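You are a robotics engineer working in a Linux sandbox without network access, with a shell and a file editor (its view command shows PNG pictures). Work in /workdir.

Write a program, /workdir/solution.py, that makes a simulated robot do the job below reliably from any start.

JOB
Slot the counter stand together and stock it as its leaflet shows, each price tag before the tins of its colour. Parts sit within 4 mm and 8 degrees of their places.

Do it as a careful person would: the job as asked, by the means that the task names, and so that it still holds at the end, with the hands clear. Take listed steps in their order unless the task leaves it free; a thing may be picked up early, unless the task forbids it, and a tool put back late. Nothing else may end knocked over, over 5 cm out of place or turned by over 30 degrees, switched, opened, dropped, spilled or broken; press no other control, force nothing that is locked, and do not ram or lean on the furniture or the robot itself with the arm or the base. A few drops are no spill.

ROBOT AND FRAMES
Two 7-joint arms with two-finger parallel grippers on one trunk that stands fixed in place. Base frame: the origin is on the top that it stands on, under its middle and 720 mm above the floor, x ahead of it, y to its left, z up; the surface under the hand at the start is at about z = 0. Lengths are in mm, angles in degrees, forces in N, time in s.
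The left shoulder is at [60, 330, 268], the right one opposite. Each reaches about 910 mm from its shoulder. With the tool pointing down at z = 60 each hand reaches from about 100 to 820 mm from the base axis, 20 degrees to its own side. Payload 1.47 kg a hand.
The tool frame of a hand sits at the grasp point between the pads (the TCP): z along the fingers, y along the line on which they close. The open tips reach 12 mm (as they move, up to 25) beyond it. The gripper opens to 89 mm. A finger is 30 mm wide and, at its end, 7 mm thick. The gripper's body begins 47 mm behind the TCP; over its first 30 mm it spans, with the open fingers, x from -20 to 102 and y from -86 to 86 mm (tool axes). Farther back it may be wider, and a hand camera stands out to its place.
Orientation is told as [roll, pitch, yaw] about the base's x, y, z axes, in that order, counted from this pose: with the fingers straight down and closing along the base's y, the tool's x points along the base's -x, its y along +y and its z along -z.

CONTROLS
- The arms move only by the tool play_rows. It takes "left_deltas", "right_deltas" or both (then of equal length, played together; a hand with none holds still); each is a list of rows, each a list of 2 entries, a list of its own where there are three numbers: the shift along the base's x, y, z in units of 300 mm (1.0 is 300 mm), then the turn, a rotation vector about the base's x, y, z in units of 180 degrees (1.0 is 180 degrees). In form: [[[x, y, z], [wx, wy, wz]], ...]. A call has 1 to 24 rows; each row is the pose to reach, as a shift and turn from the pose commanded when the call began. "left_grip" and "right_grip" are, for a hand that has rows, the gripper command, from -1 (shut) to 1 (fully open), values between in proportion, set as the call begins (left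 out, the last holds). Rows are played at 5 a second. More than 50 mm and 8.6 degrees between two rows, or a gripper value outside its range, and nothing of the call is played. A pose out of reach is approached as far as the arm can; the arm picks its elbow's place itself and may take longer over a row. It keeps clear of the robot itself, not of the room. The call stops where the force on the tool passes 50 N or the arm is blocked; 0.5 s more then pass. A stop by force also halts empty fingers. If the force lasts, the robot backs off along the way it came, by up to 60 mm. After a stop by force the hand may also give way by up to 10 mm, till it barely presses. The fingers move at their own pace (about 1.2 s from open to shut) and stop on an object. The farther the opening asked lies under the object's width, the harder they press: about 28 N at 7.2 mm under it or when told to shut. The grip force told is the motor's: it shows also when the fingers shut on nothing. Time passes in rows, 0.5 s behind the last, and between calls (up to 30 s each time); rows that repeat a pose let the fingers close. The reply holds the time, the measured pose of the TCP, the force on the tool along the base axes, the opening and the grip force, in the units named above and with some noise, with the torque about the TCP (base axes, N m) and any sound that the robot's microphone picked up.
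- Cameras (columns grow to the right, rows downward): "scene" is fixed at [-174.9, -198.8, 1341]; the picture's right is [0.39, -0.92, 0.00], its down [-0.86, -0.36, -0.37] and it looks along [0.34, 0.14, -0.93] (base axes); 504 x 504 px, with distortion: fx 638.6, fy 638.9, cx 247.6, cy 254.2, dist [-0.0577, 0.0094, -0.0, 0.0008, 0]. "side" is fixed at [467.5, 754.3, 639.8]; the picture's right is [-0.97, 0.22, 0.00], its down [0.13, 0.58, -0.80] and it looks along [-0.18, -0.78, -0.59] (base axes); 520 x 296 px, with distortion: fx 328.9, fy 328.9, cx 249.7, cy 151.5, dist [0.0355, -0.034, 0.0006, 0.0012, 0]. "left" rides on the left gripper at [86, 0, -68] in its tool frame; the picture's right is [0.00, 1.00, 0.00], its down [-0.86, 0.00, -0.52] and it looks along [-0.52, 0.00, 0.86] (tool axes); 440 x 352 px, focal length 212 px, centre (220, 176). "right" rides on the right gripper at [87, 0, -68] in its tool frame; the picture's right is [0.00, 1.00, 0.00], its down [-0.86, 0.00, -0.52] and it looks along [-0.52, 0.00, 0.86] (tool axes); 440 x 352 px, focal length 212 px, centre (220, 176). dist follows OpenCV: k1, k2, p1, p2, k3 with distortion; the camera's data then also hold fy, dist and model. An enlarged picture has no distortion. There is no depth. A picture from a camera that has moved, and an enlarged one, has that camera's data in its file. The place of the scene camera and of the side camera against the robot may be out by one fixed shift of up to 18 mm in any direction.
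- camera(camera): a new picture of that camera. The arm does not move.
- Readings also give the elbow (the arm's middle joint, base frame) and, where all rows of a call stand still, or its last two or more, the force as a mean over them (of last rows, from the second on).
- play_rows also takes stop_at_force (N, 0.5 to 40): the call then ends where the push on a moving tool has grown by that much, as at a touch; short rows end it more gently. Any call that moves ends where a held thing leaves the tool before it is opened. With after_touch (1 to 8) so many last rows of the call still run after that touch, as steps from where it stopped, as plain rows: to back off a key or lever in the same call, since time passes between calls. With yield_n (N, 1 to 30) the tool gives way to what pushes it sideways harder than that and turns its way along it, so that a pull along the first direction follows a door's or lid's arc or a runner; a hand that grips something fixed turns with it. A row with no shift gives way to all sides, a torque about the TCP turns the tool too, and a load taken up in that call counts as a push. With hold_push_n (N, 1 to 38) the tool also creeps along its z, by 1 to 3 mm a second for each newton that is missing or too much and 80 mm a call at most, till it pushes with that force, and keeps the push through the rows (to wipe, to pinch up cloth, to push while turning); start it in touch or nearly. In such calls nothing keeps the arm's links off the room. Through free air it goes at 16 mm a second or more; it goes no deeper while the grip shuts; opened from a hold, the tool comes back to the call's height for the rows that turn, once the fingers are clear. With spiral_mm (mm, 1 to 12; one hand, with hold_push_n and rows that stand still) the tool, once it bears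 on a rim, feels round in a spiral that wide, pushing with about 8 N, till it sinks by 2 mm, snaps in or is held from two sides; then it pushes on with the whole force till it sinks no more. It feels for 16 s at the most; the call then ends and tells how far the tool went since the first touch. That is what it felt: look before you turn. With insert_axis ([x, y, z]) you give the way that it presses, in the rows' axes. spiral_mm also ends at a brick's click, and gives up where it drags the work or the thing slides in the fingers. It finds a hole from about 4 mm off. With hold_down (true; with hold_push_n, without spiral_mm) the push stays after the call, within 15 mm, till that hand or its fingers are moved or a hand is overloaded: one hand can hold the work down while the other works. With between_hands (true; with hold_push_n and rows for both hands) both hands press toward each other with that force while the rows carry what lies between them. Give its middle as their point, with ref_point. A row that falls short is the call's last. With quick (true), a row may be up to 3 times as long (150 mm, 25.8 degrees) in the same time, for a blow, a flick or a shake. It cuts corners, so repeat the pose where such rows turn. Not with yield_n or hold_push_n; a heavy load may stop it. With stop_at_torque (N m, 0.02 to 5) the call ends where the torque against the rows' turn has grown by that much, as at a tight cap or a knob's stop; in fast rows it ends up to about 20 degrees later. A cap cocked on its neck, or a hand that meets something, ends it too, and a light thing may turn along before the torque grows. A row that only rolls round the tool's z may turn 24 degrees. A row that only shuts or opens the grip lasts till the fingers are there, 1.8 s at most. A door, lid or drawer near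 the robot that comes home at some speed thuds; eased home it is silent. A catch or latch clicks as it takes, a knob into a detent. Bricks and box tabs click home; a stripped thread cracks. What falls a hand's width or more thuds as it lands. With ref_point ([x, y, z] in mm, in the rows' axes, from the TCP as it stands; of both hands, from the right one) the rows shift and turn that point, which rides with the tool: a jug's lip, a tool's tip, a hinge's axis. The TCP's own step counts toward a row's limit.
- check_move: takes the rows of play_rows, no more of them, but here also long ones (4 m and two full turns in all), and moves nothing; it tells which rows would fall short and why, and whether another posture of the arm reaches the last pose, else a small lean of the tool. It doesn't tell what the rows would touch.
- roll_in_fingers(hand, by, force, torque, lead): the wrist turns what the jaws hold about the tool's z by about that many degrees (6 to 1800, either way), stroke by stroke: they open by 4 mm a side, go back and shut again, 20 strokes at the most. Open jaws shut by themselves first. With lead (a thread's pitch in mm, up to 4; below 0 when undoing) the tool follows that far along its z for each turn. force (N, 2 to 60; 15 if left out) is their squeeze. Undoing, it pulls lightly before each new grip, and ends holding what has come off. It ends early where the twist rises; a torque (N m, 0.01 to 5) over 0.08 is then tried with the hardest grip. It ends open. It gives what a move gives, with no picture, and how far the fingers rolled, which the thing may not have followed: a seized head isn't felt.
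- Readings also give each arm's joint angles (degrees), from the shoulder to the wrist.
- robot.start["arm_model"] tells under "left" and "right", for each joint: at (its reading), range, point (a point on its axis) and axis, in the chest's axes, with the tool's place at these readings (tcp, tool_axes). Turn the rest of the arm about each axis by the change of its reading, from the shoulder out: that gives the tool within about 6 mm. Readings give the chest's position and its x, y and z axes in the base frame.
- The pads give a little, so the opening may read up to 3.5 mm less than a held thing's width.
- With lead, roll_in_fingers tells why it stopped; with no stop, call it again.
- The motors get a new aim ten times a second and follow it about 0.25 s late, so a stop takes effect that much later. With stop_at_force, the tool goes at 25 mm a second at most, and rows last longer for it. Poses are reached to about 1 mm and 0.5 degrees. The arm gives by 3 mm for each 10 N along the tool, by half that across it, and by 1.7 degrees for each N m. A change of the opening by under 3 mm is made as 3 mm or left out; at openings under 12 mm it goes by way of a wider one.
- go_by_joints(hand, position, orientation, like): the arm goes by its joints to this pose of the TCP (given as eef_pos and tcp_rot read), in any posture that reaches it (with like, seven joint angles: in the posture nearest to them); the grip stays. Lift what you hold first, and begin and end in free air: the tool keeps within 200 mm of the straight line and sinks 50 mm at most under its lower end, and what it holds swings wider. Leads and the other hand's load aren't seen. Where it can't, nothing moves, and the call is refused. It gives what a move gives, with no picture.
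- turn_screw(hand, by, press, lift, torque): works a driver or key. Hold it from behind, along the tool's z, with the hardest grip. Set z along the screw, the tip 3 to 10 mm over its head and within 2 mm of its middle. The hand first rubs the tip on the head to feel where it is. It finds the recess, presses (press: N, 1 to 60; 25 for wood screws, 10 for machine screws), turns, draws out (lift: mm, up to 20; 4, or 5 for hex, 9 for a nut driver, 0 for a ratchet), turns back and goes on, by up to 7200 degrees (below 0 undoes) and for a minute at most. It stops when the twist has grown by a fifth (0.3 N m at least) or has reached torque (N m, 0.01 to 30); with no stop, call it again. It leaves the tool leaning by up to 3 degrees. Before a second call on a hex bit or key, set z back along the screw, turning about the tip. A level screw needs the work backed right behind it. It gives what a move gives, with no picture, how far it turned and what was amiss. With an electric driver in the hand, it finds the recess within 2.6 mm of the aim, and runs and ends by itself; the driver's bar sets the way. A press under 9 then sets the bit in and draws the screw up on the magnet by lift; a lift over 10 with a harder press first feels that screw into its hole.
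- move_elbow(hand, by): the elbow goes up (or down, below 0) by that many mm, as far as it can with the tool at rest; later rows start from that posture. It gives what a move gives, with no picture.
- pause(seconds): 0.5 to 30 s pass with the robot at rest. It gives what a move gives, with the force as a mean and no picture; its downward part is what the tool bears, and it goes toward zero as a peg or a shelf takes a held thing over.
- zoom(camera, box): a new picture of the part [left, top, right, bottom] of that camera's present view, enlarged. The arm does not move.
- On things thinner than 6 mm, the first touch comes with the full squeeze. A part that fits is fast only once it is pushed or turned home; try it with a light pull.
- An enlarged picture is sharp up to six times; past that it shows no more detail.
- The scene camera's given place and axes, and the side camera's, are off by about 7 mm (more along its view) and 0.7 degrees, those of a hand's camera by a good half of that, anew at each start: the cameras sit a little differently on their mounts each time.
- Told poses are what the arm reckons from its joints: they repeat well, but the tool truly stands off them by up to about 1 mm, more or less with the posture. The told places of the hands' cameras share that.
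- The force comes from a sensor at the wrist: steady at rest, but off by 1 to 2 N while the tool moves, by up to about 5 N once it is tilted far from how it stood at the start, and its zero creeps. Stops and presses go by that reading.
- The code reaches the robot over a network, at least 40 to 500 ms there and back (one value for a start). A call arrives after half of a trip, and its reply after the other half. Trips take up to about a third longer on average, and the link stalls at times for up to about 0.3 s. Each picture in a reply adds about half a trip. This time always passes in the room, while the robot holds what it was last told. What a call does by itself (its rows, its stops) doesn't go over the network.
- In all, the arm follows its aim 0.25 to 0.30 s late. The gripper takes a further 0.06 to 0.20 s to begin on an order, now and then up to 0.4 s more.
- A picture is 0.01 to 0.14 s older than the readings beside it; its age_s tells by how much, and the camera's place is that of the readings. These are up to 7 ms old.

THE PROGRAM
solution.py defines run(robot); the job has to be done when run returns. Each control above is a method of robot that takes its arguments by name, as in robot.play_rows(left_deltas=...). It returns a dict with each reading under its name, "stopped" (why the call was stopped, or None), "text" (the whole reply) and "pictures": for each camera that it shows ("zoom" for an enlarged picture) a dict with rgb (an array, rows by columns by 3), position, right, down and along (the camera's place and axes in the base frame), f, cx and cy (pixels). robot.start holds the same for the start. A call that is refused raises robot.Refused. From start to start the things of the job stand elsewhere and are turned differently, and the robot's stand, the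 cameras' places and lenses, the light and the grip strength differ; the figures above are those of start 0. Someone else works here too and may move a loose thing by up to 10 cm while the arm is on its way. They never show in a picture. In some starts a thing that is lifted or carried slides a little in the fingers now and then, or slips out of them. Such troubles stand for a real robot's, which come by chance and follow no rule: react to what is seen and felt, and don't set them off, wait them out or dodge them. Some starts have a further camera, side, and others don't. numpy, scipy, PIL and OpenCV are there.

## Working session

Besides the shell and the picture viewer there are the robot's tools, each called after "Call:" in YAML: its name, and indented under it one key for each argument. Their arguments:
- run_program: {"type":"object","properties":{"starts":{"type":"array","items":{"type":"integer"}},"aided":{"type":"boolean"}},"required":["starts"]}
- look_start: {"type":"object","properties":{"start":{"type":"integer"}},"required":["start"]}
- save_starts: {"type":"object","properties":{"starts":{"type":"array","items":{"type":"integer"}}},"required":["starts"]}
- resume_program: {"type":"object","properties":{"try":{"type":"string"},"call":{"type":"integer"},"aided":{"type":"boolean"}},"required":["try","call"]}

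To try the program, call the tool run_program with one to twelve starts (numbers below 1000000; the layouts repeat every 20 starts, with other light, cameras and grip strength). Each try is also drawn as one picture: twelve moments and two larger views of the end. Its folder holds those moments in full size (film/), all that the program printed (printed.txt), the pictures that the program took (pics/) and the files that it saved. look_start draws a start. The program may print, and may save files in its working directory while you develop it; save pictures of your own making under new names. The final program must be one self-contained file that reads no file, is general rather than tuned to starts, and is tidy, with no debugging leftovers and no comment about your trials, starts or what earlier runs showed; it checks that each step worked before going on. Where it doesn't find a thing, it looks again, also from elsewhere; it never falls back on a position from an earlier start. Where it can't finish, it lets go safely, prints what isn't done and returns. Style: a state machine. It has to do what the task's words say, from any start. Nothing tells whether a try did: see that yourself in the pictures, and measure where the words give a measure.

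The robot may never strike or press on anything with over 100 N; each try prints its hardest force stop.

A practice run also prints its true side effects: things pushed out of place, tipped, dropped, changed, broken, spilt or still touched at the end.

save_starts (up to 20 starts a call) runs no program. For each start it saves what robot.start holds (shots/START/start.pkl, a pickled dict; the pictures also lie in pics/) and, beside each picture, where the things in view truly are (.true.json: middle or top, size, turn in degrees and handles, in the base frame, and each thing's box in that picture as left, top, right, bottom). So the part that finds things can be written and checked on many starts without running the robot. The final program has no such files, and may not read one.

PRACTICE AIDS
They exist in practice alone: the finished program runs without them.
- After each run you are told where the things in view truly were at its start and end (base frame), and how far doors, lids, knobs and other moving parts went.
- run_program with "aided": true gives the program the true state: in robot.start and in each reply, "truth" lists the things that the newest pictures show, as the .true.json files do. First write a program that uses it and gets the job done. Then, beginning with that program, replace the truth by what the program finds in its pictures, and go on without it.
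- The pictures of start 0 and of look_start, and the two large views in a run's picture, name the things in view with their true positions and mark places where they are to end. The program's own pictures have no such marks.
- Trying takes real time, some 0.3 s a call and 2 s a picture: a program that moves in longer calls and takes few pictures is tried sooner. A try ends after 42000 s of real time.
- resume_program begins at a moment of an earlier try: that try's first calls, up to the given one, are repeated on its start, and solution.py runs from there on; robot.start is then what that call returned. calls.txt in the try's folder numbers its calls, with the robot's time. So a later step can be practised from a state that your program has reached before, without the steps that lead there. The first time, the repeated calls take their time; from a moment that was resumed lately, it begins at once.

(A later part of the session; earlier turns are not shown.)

```bash
cd /workdir && cat src/30_kinematics.py src/50_arm.py dev/collect.py dev/rect.py dev/showdata.py
```

```text
# -------------------------------------------------------------- kinematics

HANDS = ("left", "right")
SENSE = {"left": -1, "right": 1}
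DOWN = np.diag([-1.0, 1, -1, 1])
UPPER_ARM, FOREARM, WRIST = (52.5, 0, 293), (-77.5, 0, 342.5), (-76, 0, 247)
JOINTS_LOW = np.array([-150, -100, -1, 35, -110, 18, -160])
JOINTS_HIGH = np.array([150, 100, 1, 174, 110, 150, 160])
FULL_GAP = 89.0
CAMERA_MOUNT = frame((86, 0, -68), (-0.856, 0, -0.517), (-0.517, 0, 0.856))

# Balls (x, y, z, radius) that enclose the left arm's links; the right arm is its mirror image.
LINK_BALLS = {
    0: [(0, 0, -262, 66), (0, 0, -205, 52), (0, 0, -155, 52), (0, 0, -105, 58), (0, -45, -65, 58),
        (0, 0, 0, 60)],
    1: [(0, -72, 0, 62), (0, -68, 60, 52), (0, -55, 110, 54), (0, 0, 115, 58), (0, 0, 165, 54)],
    2: [(0, 0, 210, 54), (25, 0, 250, 56), (52, 0, 293, 58)],
    3: [(0, 65, 0, 56), (-35, 65, 35, 54), (-70, 50, 70, 52), (-77, 0, 75, 54), (-77, 0, 120, 48),
        (-77, 0, 165, 48)],
    4: [(0, 0, -135, 48), (0, 0, -105, 48), (0, 55, -75, 36), (0, 70, -40, 38), (0, 58, 0, 46)],
    5: [(0, 10, 0, 46), (0, -20, 0, 46), (-40, 0, -10, 50), (-76, 0, -35, 48), (-76, 0, 5, 46),
        (-76, 0, 42, 46), (-76, 0, 82, 52)],
}


def shoulder(hand):
    return np.array([60, -330 * SENSE[hand], 268.0])


def link_poses(hand, joints):
    """Poses of the seven links for joint angles (..., 7); the last is the tool's."""
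    joints = np.asarray(joints, float)
    origins = {0: shoulder(hand), 3: UPPER_ARM, 4: FOREARM, 6: WRIST}
    pose, poses = np.eye(4), []
    for index in range(7):
        axis = Y if index % 2 else SENSE[hand] * Z
        turn = joints[..., index, None] + (180 if index == 6 else 0)
        pose = pose @ pose_of(origins.get(index, (0, 0, 0)), turn * axis)
        poses.append(pose)
    return poses


def arm_balls(hand, joints):
    poses = link_poses(hand, joints)
    middles = [apply(poses[link], np.array(balls)[:, :3] * [1, -SENSE[hand], 1])
               for link, balls in LINK_BALLS.items()]
    return np.concatenate(middles, -2), np.vstack(list(LINK_BALLS.values()))[:, 3]


def posture(hand, tools):
    """Joint angles, with the elbow on top, for tool poses (n, 4, 4); NaN if out of range."""
    along = tools[:, :3, 2]
    hub = tools[:, :3, 3] - WRIST[2] * along - shoulder(hand)
    upper, fore = norm(UPPER_ARM), norm(FOREARM)
    upper_crook, fore_crook = (np.arctan2(link[0], link[2]) for link in (UPPER_ARM, FOREARM))
    forward = unit(hub * [1, 1, 0])
    out = np.zeros_like(hub)
    for _ in range(25):
        out = unit(out + unit(forward - along * np.sum(forward * along, -1, keepdims=True)))
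        wrist = hub + WRIST[0] * out
        reach = norm(wrist)
        swing = np.arctan2(wrist[:, 1], wrist[:, 0])
        rise = np.arccos(np.clip((upper**2 + reach**2 - fore**2) / (2 * upper * reach), -1, 1))
        fold = np.arccos(np.clip((reach**2 - upper**2 - fore**2) / (2 * upper * fore), -1, 1))
        lean = np.arccos(wrist[:, 2] / reach) - rise - upper_crook
        bend = fold + upper_crook - fore_crook
        axes = Rotation.from_euler("ZY", np.column_stack([swing, lean + bend])).as_matrix()
        forward = axes[:, :, 2]
    hand_axes = np.swapaxes(axes, 1, 2) @ tools[:, :3, :3]
    twist = np.arctan2(hand_axes[:, 1, 2], hand_axes[:, 0, 2])
    nod = np.arccos(np.clip(hand_axes[:, 2, 2], -1, 1))
    roll = np.arctan2(-hand_axes[:, 2, 1], hand_axes[:, 2, 0])
    sense = SENSE[hand]
    joints = np.degrees(np.column_stack(
        [sense * swing, lean, 0 * lean, bend, sense * twist, nod, sense * roll]))
    good = ((joints >= JOINTS_LOW) & (joints <= JOINTS_HIGH)).all(-1)
    good &= norm(link_poses(hand, joints)[-1][:, :3, 3] - tools[:, :3, 3]) < 1
    joints[~good] = np.nan
    return joints


def tip_reach(gap):
    """How far the finger tips stand beyond the TCP at this opening."""
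    return np.sqrt(54.7**2 - (gap / 2 - 9.5) ** 2) - 29.7


HOUSING = Shape([Solid(np.vstack([grid((-20, 31), (-46, 46), [-44]), grid((-23, 34), (-52, 52), [-58]),
                                  grid((-38, 38), (-46, 46), [-150])])),
                 box((-55, -28), (-18, 18), (-118, -78))], step=6)
CAMERA_CASE = Shape([slab([(72, -78), (95, -64), (108, -84), (85, -97)], (-15, 15)),
                     slab([(34, -112), (34, -124), (84, -92), (79, -82)], (-6, 6))], step=6)


@lru_cache(maxsize=None)
def fingers(gap):
    tip, inner = tip_reach(gap), gap / 2
    knuckle_y = np.interp(gap, (0, 45, 89), (51, 70, 85))
    knuckle_z = np.interp(gap, (0, 22, 67, 89), (-33, -37, -53, -63))
    plate = [(-16, tip - 39), (-16, tip - 3), (-13, tip), (13, tip), (16, tip - 3), (16, tip - 39)]
    joint = [(inner + 2, tip - 39), (inner + 15, tip - 40), (inner + 16, tip - 50),
             (inner / 2 + 22, -48), (inner / 2 + 8, -48)]
    knuckle = [(inner + 14, tip - 42), (knuckle_y, knuckle_z), (knuckle_y, knuckle_z - 6),
               (48, knuckle_z - 26), (inner + 14, -48)]
    solids = []
    for side in (-1, 1):
        solids += [slab(plate, (side * inner, side * (inner + 6))),
                   box((-8.3, 8.3), (side * (inner + 6), side * (inner + 12.5)), (tip - 40, tip - 7.5)),
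                   Solid([(x, side * y, z) for y, z in joint for x in (-16, 16)]),
                   Solid([(x, side * y, z) for y, z in knuckle for x in (-8, 8)])]
    return Shape(solids, step=2.5)


@lru_cache(maxsize=None)
def gripper_balls(gap):
    """Small balls that cover the gripper's surface."""
    middles, radii = [], []
    for shape, cell, radius in ((fingers(gap), 4, 0.5), (HOUSING, 9, 3), (CAMERA_CASE, 9, 4)):
        _, kept = np.unique(np.floor(shape.feelers / cell), axis=0, return_index=True)
        middles.append(shape.feelers[kept])
        radii.append(np.full(len(kept), radius))
    return np.vstack(middles), np.concatenate(radii)


# -------------------------------------------------------------------- arms

class Setback(Exception):
    """A step did not work; the state machine looks again and tries anew."""


def ball_gaps(middles, radii, others, other_radii):
    """Least gap, for each set of balls in middles (n, k, 3), to the other balls."""
    squares = ((middles**2).sum(-1)[..., None] + (others**2).sum(-1)[..., None, :]
               - 2 * middles @ np.swapaxes(others, -1, -2))
    return (np.sqrt(np.maximum(squares, 0)) - radii[:, None] - other_radii).min((-1, -2))


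def room_for(middles, radii, bodies, within=40):
    """Least gap, up to `within`, from each set of balls (n, k, 3) to the bodies."""
    room = np.full(len(middles), float(within))
    reach = within + np.max(radii)
    low, high = middles.min(1) - reach, middles.max(1) + reach
    for body in bodies:
        corners = body.corners
        near = ((low < corners.max(0)) & (high > corners.min(0))).all(-1) & (room > -5)
        if near.any():
            room[near] = np.minimum(room[near], (body.distance(middles[near], reach) - radii).min(-1))
    return room


def hand_room(tools, gap, bodies, within=40):
    """Least gap from the gripper, at each tool pose, to the bodies and the table."""
    middles, radii = gripper_balls(round(gap))
    middles = apply(tools, middles)
    return np.minimum(room_for(middles, radii, bodies, within), (middles[..., 2] - radii).min(-1))


class Arm:
    """One arm: its readings, its clearance in the model, and its moves."""

    TRAVEL_ROOM = 25

    def __init__(self, cell, hand):
        self.cell, self.hand = cell, hand
        self.load, self.hold = None, None  # the part in the fingers and its pose in the tool frame

    def reading(self, name):
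        return np.array(self.cell.readings[f"{self.hand}_{name}"], float)

    @property
    def other(self):
        return next(arm for arm in self.cell.arms.values() if arm is not self)

    @property
    def tool(self):
        turn = Rotation.from_euler("xyz", self.reading("tcp_rot"), degrees=True)
        return pose_of(self.reading("eef_pos"), turn.as_rotvec(degrees=True)) @ DOWN

    @property
    def joints(self):
        return self.reading("joint angles")

    @property
    def gap(self):
        return float(np.clip(self.reading("finger_gap"), 0, FULL_GAP))

    @property
    def force(self):
        return self.reading("ft_force")

    # clearance

    def rough_hand(self, tools, gap, load):
        """A few large balls round the gripper and its load (a shape and its hold, or None)."""
        wing = gap / 2 + 18
        balls = np.array([(0, gap / 2, 3, 26), (0, -gap / 2, 3, 26), (0, wing, -52, 34),
                          (0, -wing, -52, 34), (0, 0, -105, 56), (88, 0, -80, 26)])
        if load is not None:
            shape, hold = load
            spots = grid(*(span(half - 14, 30) if half > 20 else [0] for half in shape.high))
            balls = np.vstack([balls, np.column_stack([apply(hold, spots), np.full(len(spots), 22)])])
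        return apply(tools, balls[:, :3]), balls[:, 3]

    def carried(self):
        return None if self.load is None else (self.load.shape, self.hold)

    def balls(self):
        links, hand = arm_balls(self.hand, self.joints), self.rough_hand(self.tool, self.gap, self.carried())
        return np.vstack([links[0], hand[0]]), np.concatenate([links[1], hand[1]])

    def link_room(self, joints, gap, load=None, alone=False):
        """Least gap, in each posture, from the links to things and from the arm to the robot."""
        middles, radii = arm_balls(self.hand, joints)
        column = len(LINK_BALLS[0]) + len(LINK_BALLS[1])
        hand, hand_radii = self.rough_hand(link_poses(self.hand, joints)[-1], gap, load)
        room = np.minimum(room_for(middles[:, column:], radii[column:], self.cell.standing()),
                          ball_gaps(hand, hand_radii, middles[:, :column], radii[:column]))
        if not alone:
            whole = np.concatenate([middles, hand], 1), np.concatenate([radii, hand_radii])
            room = np.minimum(room, ball_gaps(*whole, *self.other.balls()) - 15)
        return room

    def room(self, joints, alone=False):
        """Least gap, in each posture, from the arm, its hand and its load to anything else."""
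        tools, bodies = link_poses(self.hand, joints)[-1], self.cell.standing()
        room = np.minimum(self.link_room(joints, self.gap, self.carried(), alone),
                          hand_room(tools, self.gap, bodies))
        if self.load is not None:
            points = apply(tools @ self.hold, self.load.shape.feelers[::2])
            room = np.minimum(room, np.minimum(room_for(points, 0, bodies), points[..., 2].min(-1)))
        return room

    # routes

    def stretch(self, start, end):
        """Postures, a row apart, on the straight way in joint space (without its start)."""
        tools = link_poses(self.hand, np.linspace(start, end, 41))[-1]
        shift, turn = apart(tools[:-1], tools[1:])
        effort = np.concatenate([[0], np.cumsum(np.maximum(shift / 40, turn / 7.5) + 1e-6)])
        marks = np.linspace(0, effort[-1], int(np.ceil(effort[-1])) + 1)[1:]
        return start + np.outer(np.interp(marks, effort, np.linspace(0, 1, 41)), end - start)

    def route(self, goal, alone=False):
        """Postures that lead to the goal posture with room all round, or None."""
        ends = np.array([self.joints, goal])
        end_tools, end_room = link_poses(self.hand, ends)[-1], self.room(ends, alone)
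        stops = list(ends)
        for tool, joints in zip(end_tools, ends):
            raised = posture(self.hand, moved(tool, np.outer((50, 110, 180, 260), Z)))
            stops += [stop for stop in raised if np.abs(stop - joints).max() < 70]
        for swing, roll in ((ends[0, 0], ends[0, 6]), (goal[0], goal[6]), (42, ends[0, 6]),
                            (42, goal[6]), (42, ends[:, 6].mean())):
            stops += [np.array([swing, -38, 0, 120, 0, 98, roll]),
                      np.array([swing, -12, 0, 92, 0, 100, roll])]

        @lru_cache(maxsize=None)
        def leg(first, second):
            return self.stretch(stops[first], stops[second])

        @lru_cache(maxsize=None)
        def free(first, second):
            joints = leg(first, second)
            joints = np.vstack([joints, (joints + np.vstack([stops[first], joints[:-1]])) / 2])
            tools = link_poses(self.hand, joints)[-1]
            need = np.full(len(joints), float(self.TRAVEL_ROOM))
            for tool, room in zip(end_tools, end_room):
                shift, turn = apart(tool, tools)
                need = np.minimum(need, min(0.7 * room, room - 2) + 0.08 * (shift + 2 * turn))
            return bool((self.link_room(joints, self.gap, self.carried(), alone) >= need).all()
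                        and (self.room(joints, alone) >= need).all())

        costs = np.abs((np.array(stops)[:, None] - stops) * [1.6, 1.4, 1, 1.4, 1, 1, 1])
        costs = costs.max(-1) + 0.2 * costs.sum(-1) + 5
        ways = [(0, *vias, 1) for count in range(4)
                for vias in itertools.permutations(range(2, len(stops)), count)]
        for way in sorted(ways, key=lambda way: costs[way[:-1], way[1:]].sum()):
            legs = list(zip(way[:-1], way[1:]))
            if all(free(*pair) for pair in legs[-1:] + legs[:-1]):
                return np.vstack([leg(*pair) for pair in legs])
        return None

    # moves

    def play(self, tools, gap=None, **options):
        """Go through the tool poses, a row each; True if the robot stopped the move."""
        for first in range(0, len(tools), 22):
            here = self.tool
            rows = [[((tool[:3, 3] - here[:3, 3]) / 300).tolist(), (turn_of(tool @ inv(here)) / 180).tolist()]
                    for tool in tools[first:first + 22]]
            if gap is not None:
                options[f"{self.hand}_grip"] = float(np.clip(2 * gap / FULL_GAP - 1, -1, 1))
            if self.cell.call("play_rows", **{f"{self.hand}_deltas": rows}, **options)["stopped"]:
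                return True
            if apart(self.tool, tools[first:first + 22][-1])[0] > 8:
                raise Setback(f"the {self.hand} arm fell short of its way")
        return False

    def glide(self, tool, step=30, **options):
        """Go straight to the tool pose, `step` mm a row; True if the robot stopped the move."""
        here = self.tool
        shift, turn = tool[:3, 3] - here[:3, 3], turn_of(inv(here) @ tool)
        count = int(max(norm(shift) / step, norm(turn) / min(7.5, step))) + 1
        parts = np.arange(1, count + 1)[:, None] / count
        return self.play(moved(here @ pose_of(turn=parts * turn), parts * shift), **options)

    def settle(self, tool):
        """Take out what error is left after a move."""
        for _ in range(3):
            shift, turn = apart(self.tool, tool)
            if shift < 0.4 and turn < 0.2:
                break
            self.glide(tool)

    def set_gap(self, gap):
        self.play([self.tool], gap)

    def rise(self, height, step=30):
        return self.glide(moved(self.tool, height * Z), step)

    def travel(self, goal):
        """Go through free air to a posture; the other arm makes way if it has to."""
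        if np.isnan(goal).any():
            raise Setback(f"a pose is out of the {self.hand} arm's reach")
        crowded = self.link_room(goal[None], self.gap, self.carried())[0] < min(
            self.TRAVEL_ROOM, self.link_room(goal[None], self.gap, self.carried(), alone=True)[0])
        way = None if crowded else self.route(goal)
        if way is None and not self.other.parked:
            self.other.park()
        if way is None:
            way = self.route(goal)
        self.follow(way)

    def follow(self, way):
        if way is None:
            raise Setback(f"the {self.hand} arm has no free way")
        if self.play(link_poses(self.hand, way)[-1]):
            raise Setback(f"the {self.hand} arm met something on its way")
        sag = link_poses(self.hand, way[-1])[3][2, 3] - self.reading("elbow")[2]
        if sag > 12:
            self.cell.call("move_elbow", hand=self.hand, by=float(sag))

    @property
    def parked(self):
        return apart(self.tool, link_poses(self.hand, self.rest())[-1])[0] < 20

    def rest(self):
        """A drawn-in posture beside the work, with the wrist's roll as it is."""
        return np.array([-35, -45, 0, 105, 0, 120, np.clip(self.joints[6], -140, 140)])

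    def park(self):
        if not self.parked:
            self.follow(self.route(self.rest()))


import pickle,time
class Cell:
    def __init__(s,robot):
        s.robot=robot; s.readings=dict(robot.start); s.arms={h:Arm(s,h) for h in HANDS}; s.bodies=[Body('pole',POLE,pose=np.eye(4))]; s.log=[]
    def standing(s): return s.bodies
    def call(s,name,**kw):
        if name=='play_rows':
            h=[k for k in kw if 'deltas' in k][0]; chk=s.robot.check_move(**{h:kw[h]})['text']; a=s.arms[h[:-7]]; want=a.tool[:3,3]+300*np.array(kw[h][-1][0]); j0=a.joints
        r=getattr(s.robot,name)(**kw); s.readings.update(r)
        if name=='play_rows' and ('every row' not in chk or norm(want-a.tool[:3,3])>3): print('CHECK',chk,len(kw[h]),want.round(),a.tool[:3,3],j0,a.joints,a.other.joints,r['stopped'])
        if name=='move_elbow': print('elbow',kw,r[kw['hand']+'_joint angles'],r['time_s'])
        return r
    def shot(s,label,cam,pts=None,box=None):
        if pts is None and box is None: p=s.call('camera',camera=cam)['pictures'][cam]
        else:
            p0=s.robot.start['pictures'][cam]; H,W=p0['rgb'].shape[:2]
            if box is None:
                C=s.arms[cam].tool@CAMERA_MOUNT if cam in HANDS else frame(p0['position'],p0['down'],p0['along'])
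                q=apply(inv(C),pts); uv=q[:,:2]/q[:,2:]*p0['f']+[p0['cx'],p0['cy']]
                half=np.clip((np.ptp(uv,axis=0)/[W,H]).max()*1.1,1/6,1)*np.array([W,H])/2; c=np.clip((uv.min(0)+uv.max(0))/2,half,[W,H]-half)
                box=[*(c-half),*(c+half)]
            p=s.call('zoom',camera=cam,box=[float(b) for b in box])['pictures']['zoom']
        s.log.append((label,cam,p,{k:v for k,v in s.readings.items() if k not in('pictures','arm_model')}))
def run(robot):
    c=Cell(robot); T=robot.start['truth']; L,R=c.arms['left'],c.arms['right']
    def P(t,z=None): return pose_of([*t['centre'][:2],t['centre'][2] if z is None else z],[0,0,t['yaw']])
    shapes={'stand foot':FOOT,'sloping side board':SIDE,'low front board':CROSS['front'],'middle board':CROSS['middle'],'header board':CROSS['header']}
    mp=[501,-506]
    for t in T:
        n=t['name']
        if 'multipack' in n: mp=t['centre']
        sh=shapes.get(n) or (TIN if 'wafer tin' in n else TAG if 'tag' in n else None)
        if sh: b=Body(n,sh,pose=P(t,0 if sh is FOOT else None)); b.t=t; c.bodies.append(b)
    c.bodies.append(Body('stores',STORES,pose=pose_of([mp[0]-71,mp[1]+156,0],[0,0,-90])))
    c.bodies.append(Body('leaflet',LEAFLET,pose=pose_of([mp[0]-40,mp[1]+540,0],[0,0,-90])))
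    c.shot('finL','left',box=[70,160,370,352]); c.shot('finR','right',box=[70,160,370,352])
    for a in (L,R):
        t=time.time(); a.park()
    c.shot('scene','scene')
    c.shot('scene_work','scene',grid((100,600),(mp[1]-100,mp[1]+850),(0,)))
    foot=[b for b in c.bodies if b.shape is FOOT][0]; tins=np.array([b.place for b in c.bodies if b.shape is TIN]); side=[b for b in c.bodies if b.shape is SIDE][0]
    tray=tins.mean(0)*[1,1,0]-[30,0,0]
    cube=lambda p,r,h=None: p+grid((-r,r),(-r,r),(-r,r) if h is None else (0,h))
    c.shot('scene_foot','scene',cube(foot.place,150,50)); c.shot('scene_tray','scene',cube(tray,150,90)); c.shot('scene_rack','scene',cube(side.place*[1,1,0],150,150))
    c.shot('scene_leaf','scene',cube(np.array([mp[0]+60,mp[1]+500,0]),150,150))
    def look(a,label,target,dist,want,pts,arms=None):
        best=None
        for a in arms or [a]:
            g=grid(np.arange(0,360,15),(-30,-15,0,15),(-25,0,25))
            Rm=pose_of(turn=g[:,:1]*Z)@pose_of(turn=g[:,1:2]*Y)@pose_of(turn=g[:,2:]*X)@DOWN
            aim=apply(CAMERA_MOUNT,unit([0,-0.27,1])*dist)
            tools=pose_of(target)@Rm@pose_of(-aim); J=posture(a.hand,tools); ok=~np.isnan(J[:,0]); tools,J=tools[ok],J[ok]
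            eye=(tools@CAMERA_MOUNT)[:,:3,3]
            cost=angle(eye-target,want)+0.06*np.abs(J-a.joints).max(-1)+0.15*angle(tools[:,:3,2],-Z)
            for i in np.argsort(cost)[:60]:
                if a.room(J[i:i+1],True)[0]>25:
                    if best is None or cost[i]<best[0]: best=(cost[i],a,J[i],tools[i])
                    break
        if best is None: print('no view',label); return
        _,a,j,tool=best; t=time.time()
        try: a.travel(j)
        except Setback as e: print('SETBACK',e,j.round()); return
        e0=apart(a.tool,tool)
        d=norm(link_poses(a.hand,j)[3][:3,3]-a.reading('elbow'))
        if d>70: print(label,a.hand,j.round(),a.joints,round(d))
        c.shot(label,a.hand,pts)
    for a in (L,R):
        for k,w in enumerate(([.6,0,1],[-.3,.5,1],[-.3,-.5,1])): look(a,f'foot_{a.hand}{k}',foot.place+[0,0,20],260,w,foot.corners)
    look(R,'tray',tray+[0,0,30],360,[0,.15,1],cube(tray,150,90),[L,R])
    tags=[b for b in c.bodies if b.shape is TAG]; off=[b for b in tags if b.t['foot_top_z']!=[12,39]]
    for b in off or tags[:1]:
        for k,w in enumerate((Z,Z+.8*b.pose[:3,0]-.3*X,Z-.8*b.pose[:3,0]-.3*X)): look(R,f'tag_{b.name[:3]}{k}',b.place,230,w,cube(b.place,30),[L,R])
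    look(L,'rack',side.place,360,[-.2,-.3,1],cube(side.place*[1,1,0],130,150))
    pickle.dump((T,c.log),open('data.pkl','wb'))
import pickle,numpy as np,cv2
def proj(p,P):
    q=(np.asarray(P,float)-p['position'])@np.array([p['right'],p['down'],p['along']]).T
    return np.stack([p['cx']+p['f']*q[...,0]/q[...,2],p['cy']+p['f']*q[...,1]/q[...,2]],-1)
def load(f): return pickle.load(open(f,'rb'))[0]
def rect(p,O,U,V,ur,vr,s,grid=10,gamma=1):
    us=np.arange(ur[0],ur[1],1/s); vs=np.arange(vr[1],vr[0],-1/s)
    P=np.array(O)+us[None,:,None]*np.array(U)+vs[:,None,None]*np.array(V)
    m=(proj(p,P)-0.5).astype(np.float32)
    im=cv2.remap(p['rgb'],m[...,0],m[...,1],cv2.INTER_CUBIC)
    im=(255*(im/255.)**gamma).astype(np.uint8)
    o=im.copy()
    for u in np.arange(np.ceil(ur[0]/grid)*grid,ur[1],grid):
        c=int(round((u-ur[0])*s)); cv2.line(o,(c,0),(c,len(vs)),(0,255,0),1)
    for v in np.arange(np.ceil(vr[0]/grid)*grid,vr[1],grid):
        r=int(round((vr[1]-v)*s)); cv2.line(o,(0,r),(len(us),r),(0,255,0),1)
    im=cv2.addWeighted(im,.75,o,.25,0)
    for u in np.arange(np.ceil(ur[0]/grid)*grid,ur[1],grid):
        c=int(round((u-ur[0])*s)); cv2.putText(im,f'{u:g}',(c-8,10),0,.35,(0,255,255),1)
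    for v in np.arange(np.ceil(vr[0]/grid)*grid,vr[1],grid):
        r=int(round((vr[1]-v)*s)); cv2.putText(im,f'{v:g}',(0,r+3),0,.35,(0,255,255),1)
    return im
def stack(ims,cols,out):
    h=max(i.shape[0] for i in ims); w=max(i.shape[1] for i in ims)
    rows=(len(ims)+cols-1)//cols
    M=np.zeros((rows*h,cols*w,3),np.uint8)
    for k,i in enumerate(ims): M[k//cols*h:k//cols*h+i.shape[0],k%cols*w:k%cols*w+i.shape[1]]=i
    cv2.imwrite(out,M[:,:,::-1])
def ray(p,uv):
    d=np.array([(uv[0]-p['cx'])/p['f'],(uv[1]-p['cy'])/p['f'],1])@np.array([p['right'],p['down'],p['along']]); return np.array(p['position']),d/np.linalg.norm(d)
def tri(obs):
    A=np.zeros((3,3)); b=np.zeros(3); rs=[ray(*o) for o in obs]
    for c,d in rs: M=np.eye(3)-np.outer(d,d); A+=M; b+=M@c
    P=np.linalg.solve(A,b); return P.round(1),[round(float(np.linalg.norm(np.cross(P-c,d))),1) for c,d in rs]
def onz(p,uv,z):
    c,d=ray(p,uv); return (c+d*(z-c[2])/d[2]).round(1)
def drawbox(im,p,lo,hi,s=1,col=(0,255,0)):
    import itertools
    C=np.array(list(itertools.product(*zip(lo,hi))),float)
    for i in range(8):
        for j in range(i):
            if (C[i]!=C[j]).sum()==1:
                P=np.linspace(C[i],C[j],60); P=P[(P-p['position'])@p['along']>20]
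                if len(P)>1: cv2.polylines(im,[(proj(p,P)*s).astype(np.int32)],False,col,1)
import sys,pickle,re; sys.path.insert(0,'dev')
from rect import *
pat=sys.argv[1]; cols=int(sys.argv[2]); w=int(sys.argv[3]); ims=[]
for d in sys.argv[4:]:
    T,log=pickle.load(open(d+'/data.pkl','rb'))
    for l,c,p,r in log:
        if re.match(pat,l):
            im=p['rgb']; s=w/im.shape[1]; im=cv2.resize(im,None,fx=s,fy=s,interpolation=cv2.INTER_AREA if s<1 else cv2.INTER_CUBIC); cv2.putText(im,d.split('start')[-1]+' '+l,(3,12),0,.45,(255,0,255),1); ims.append(im)
stack(ims,cols,'my/m.png')
```

```bash
cd /workdir && python3 dev/showdata.py 'scene' 3 504 runs/008_start28 && cat runs/008_start28/printed.txt | cut -c1-400 | tail -20
```

```text
elbow {'hand': 'right', 'by': 39.79194116732401} [23.1, -44.6, 15.3, 161.5, 22.3, 50.2, 142.4] 54.8
CHECK left hand would fall short: row 7, 8 (row 7: the arm would meet the other arm; short by 6.0 mm and 1.0 degrees; no clear posture reaches the last pose from here; it does with the tool turned by [-13.0, 23.0, -14.0] degrees about the base axes) 8 [ 206. -376.  164.] [ 244.5 -358.4  182.9] [ 36.3  17.4  22.9  93.3 -13.5  49.1 -90. ] [ 52.8  35.6  27.7  89.8 -30.7  32.1 -97.8] [-17.6 -45.7  -5.
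SETBACK the left arm fell short of its way [  78.   35.    0.   90.   -3.   26. -118.]
elbow {'hand': 'right', 'by': 14.670962898754624} [30.4, -39.1, 14.9, 159.6, 1.1, 71.2, 145.5] 90.9
CHECK left hand would fall short: row 2, 3 (row 2: the arm would meet the other arm; short by 33.0 mm and 3.0 degrees; no clear posture reaches the last pose from here; it does with the tool turned by [-13.0, -7.0, -4.0] degrees about the base axes) 3 [ 166. -207.  159.] [ 227.9 -186.3  189. ] [ 32.8   7.4  44.6 119.6 -43.9  48.1 -37.1] [ 35.7  10.4  45.6 120.3 -48.2  46.  -34.1] [ -1.1 -47.1 -10.
SETBACK the left arm fell short of its way [ 85.  10.   0. 122. -41.  37. -38.]
```

View /workdir/my/m.png

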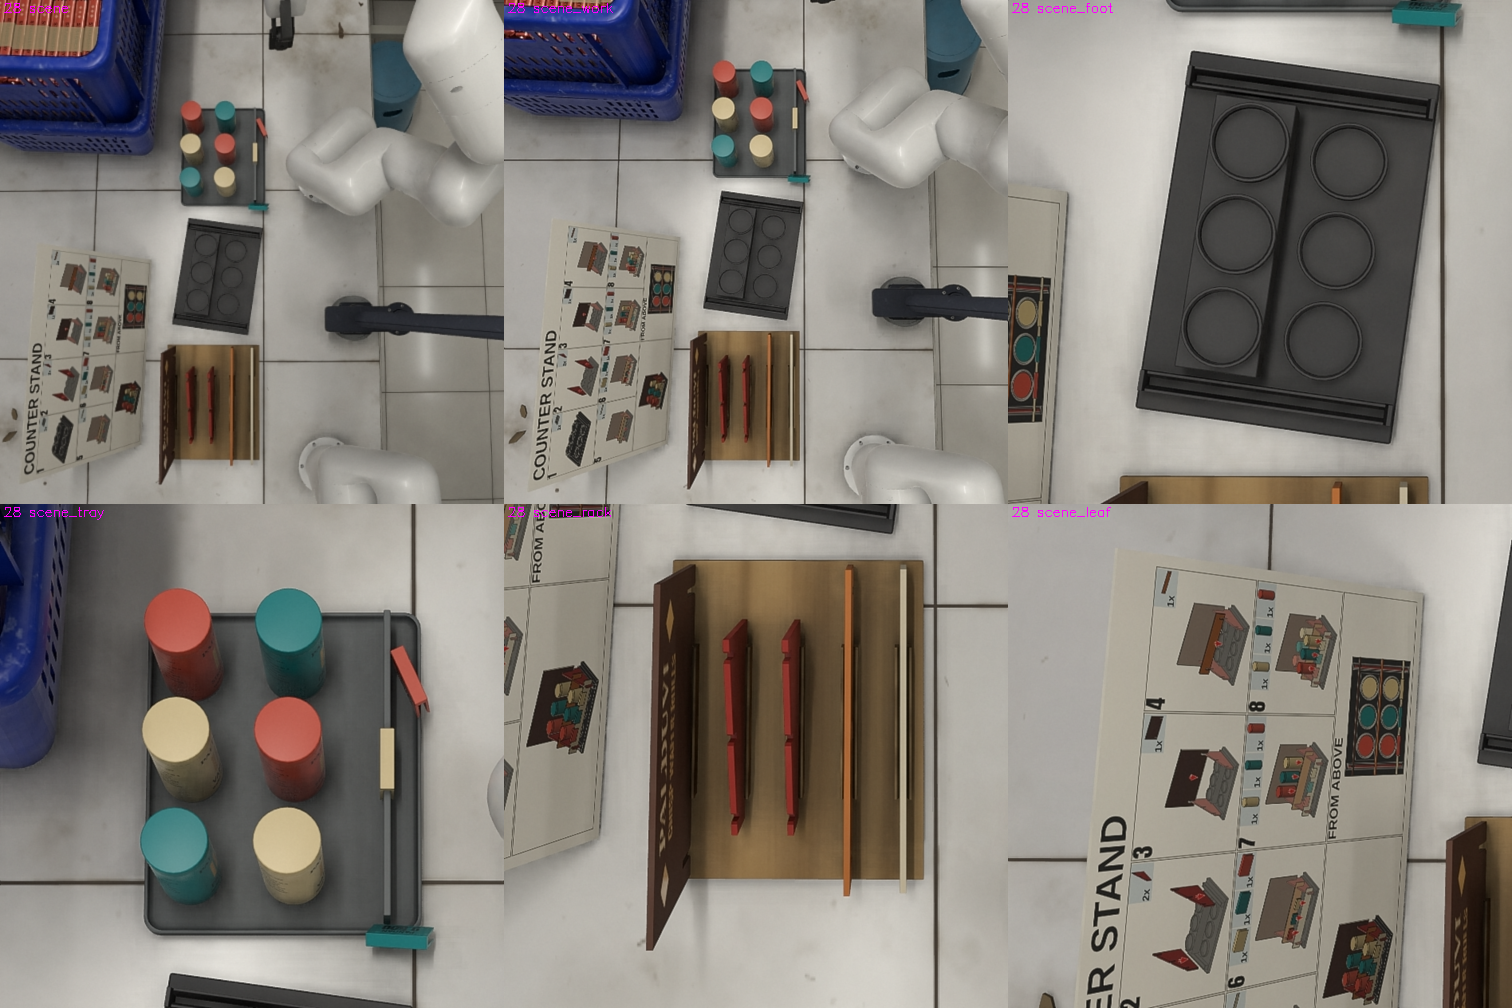

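```bash
cd /workdir && python3 dev/showdata.py '(fin|foot|tray|tag|rack)' 4 400 runs/008_start28 
```

```text
(no output)
```

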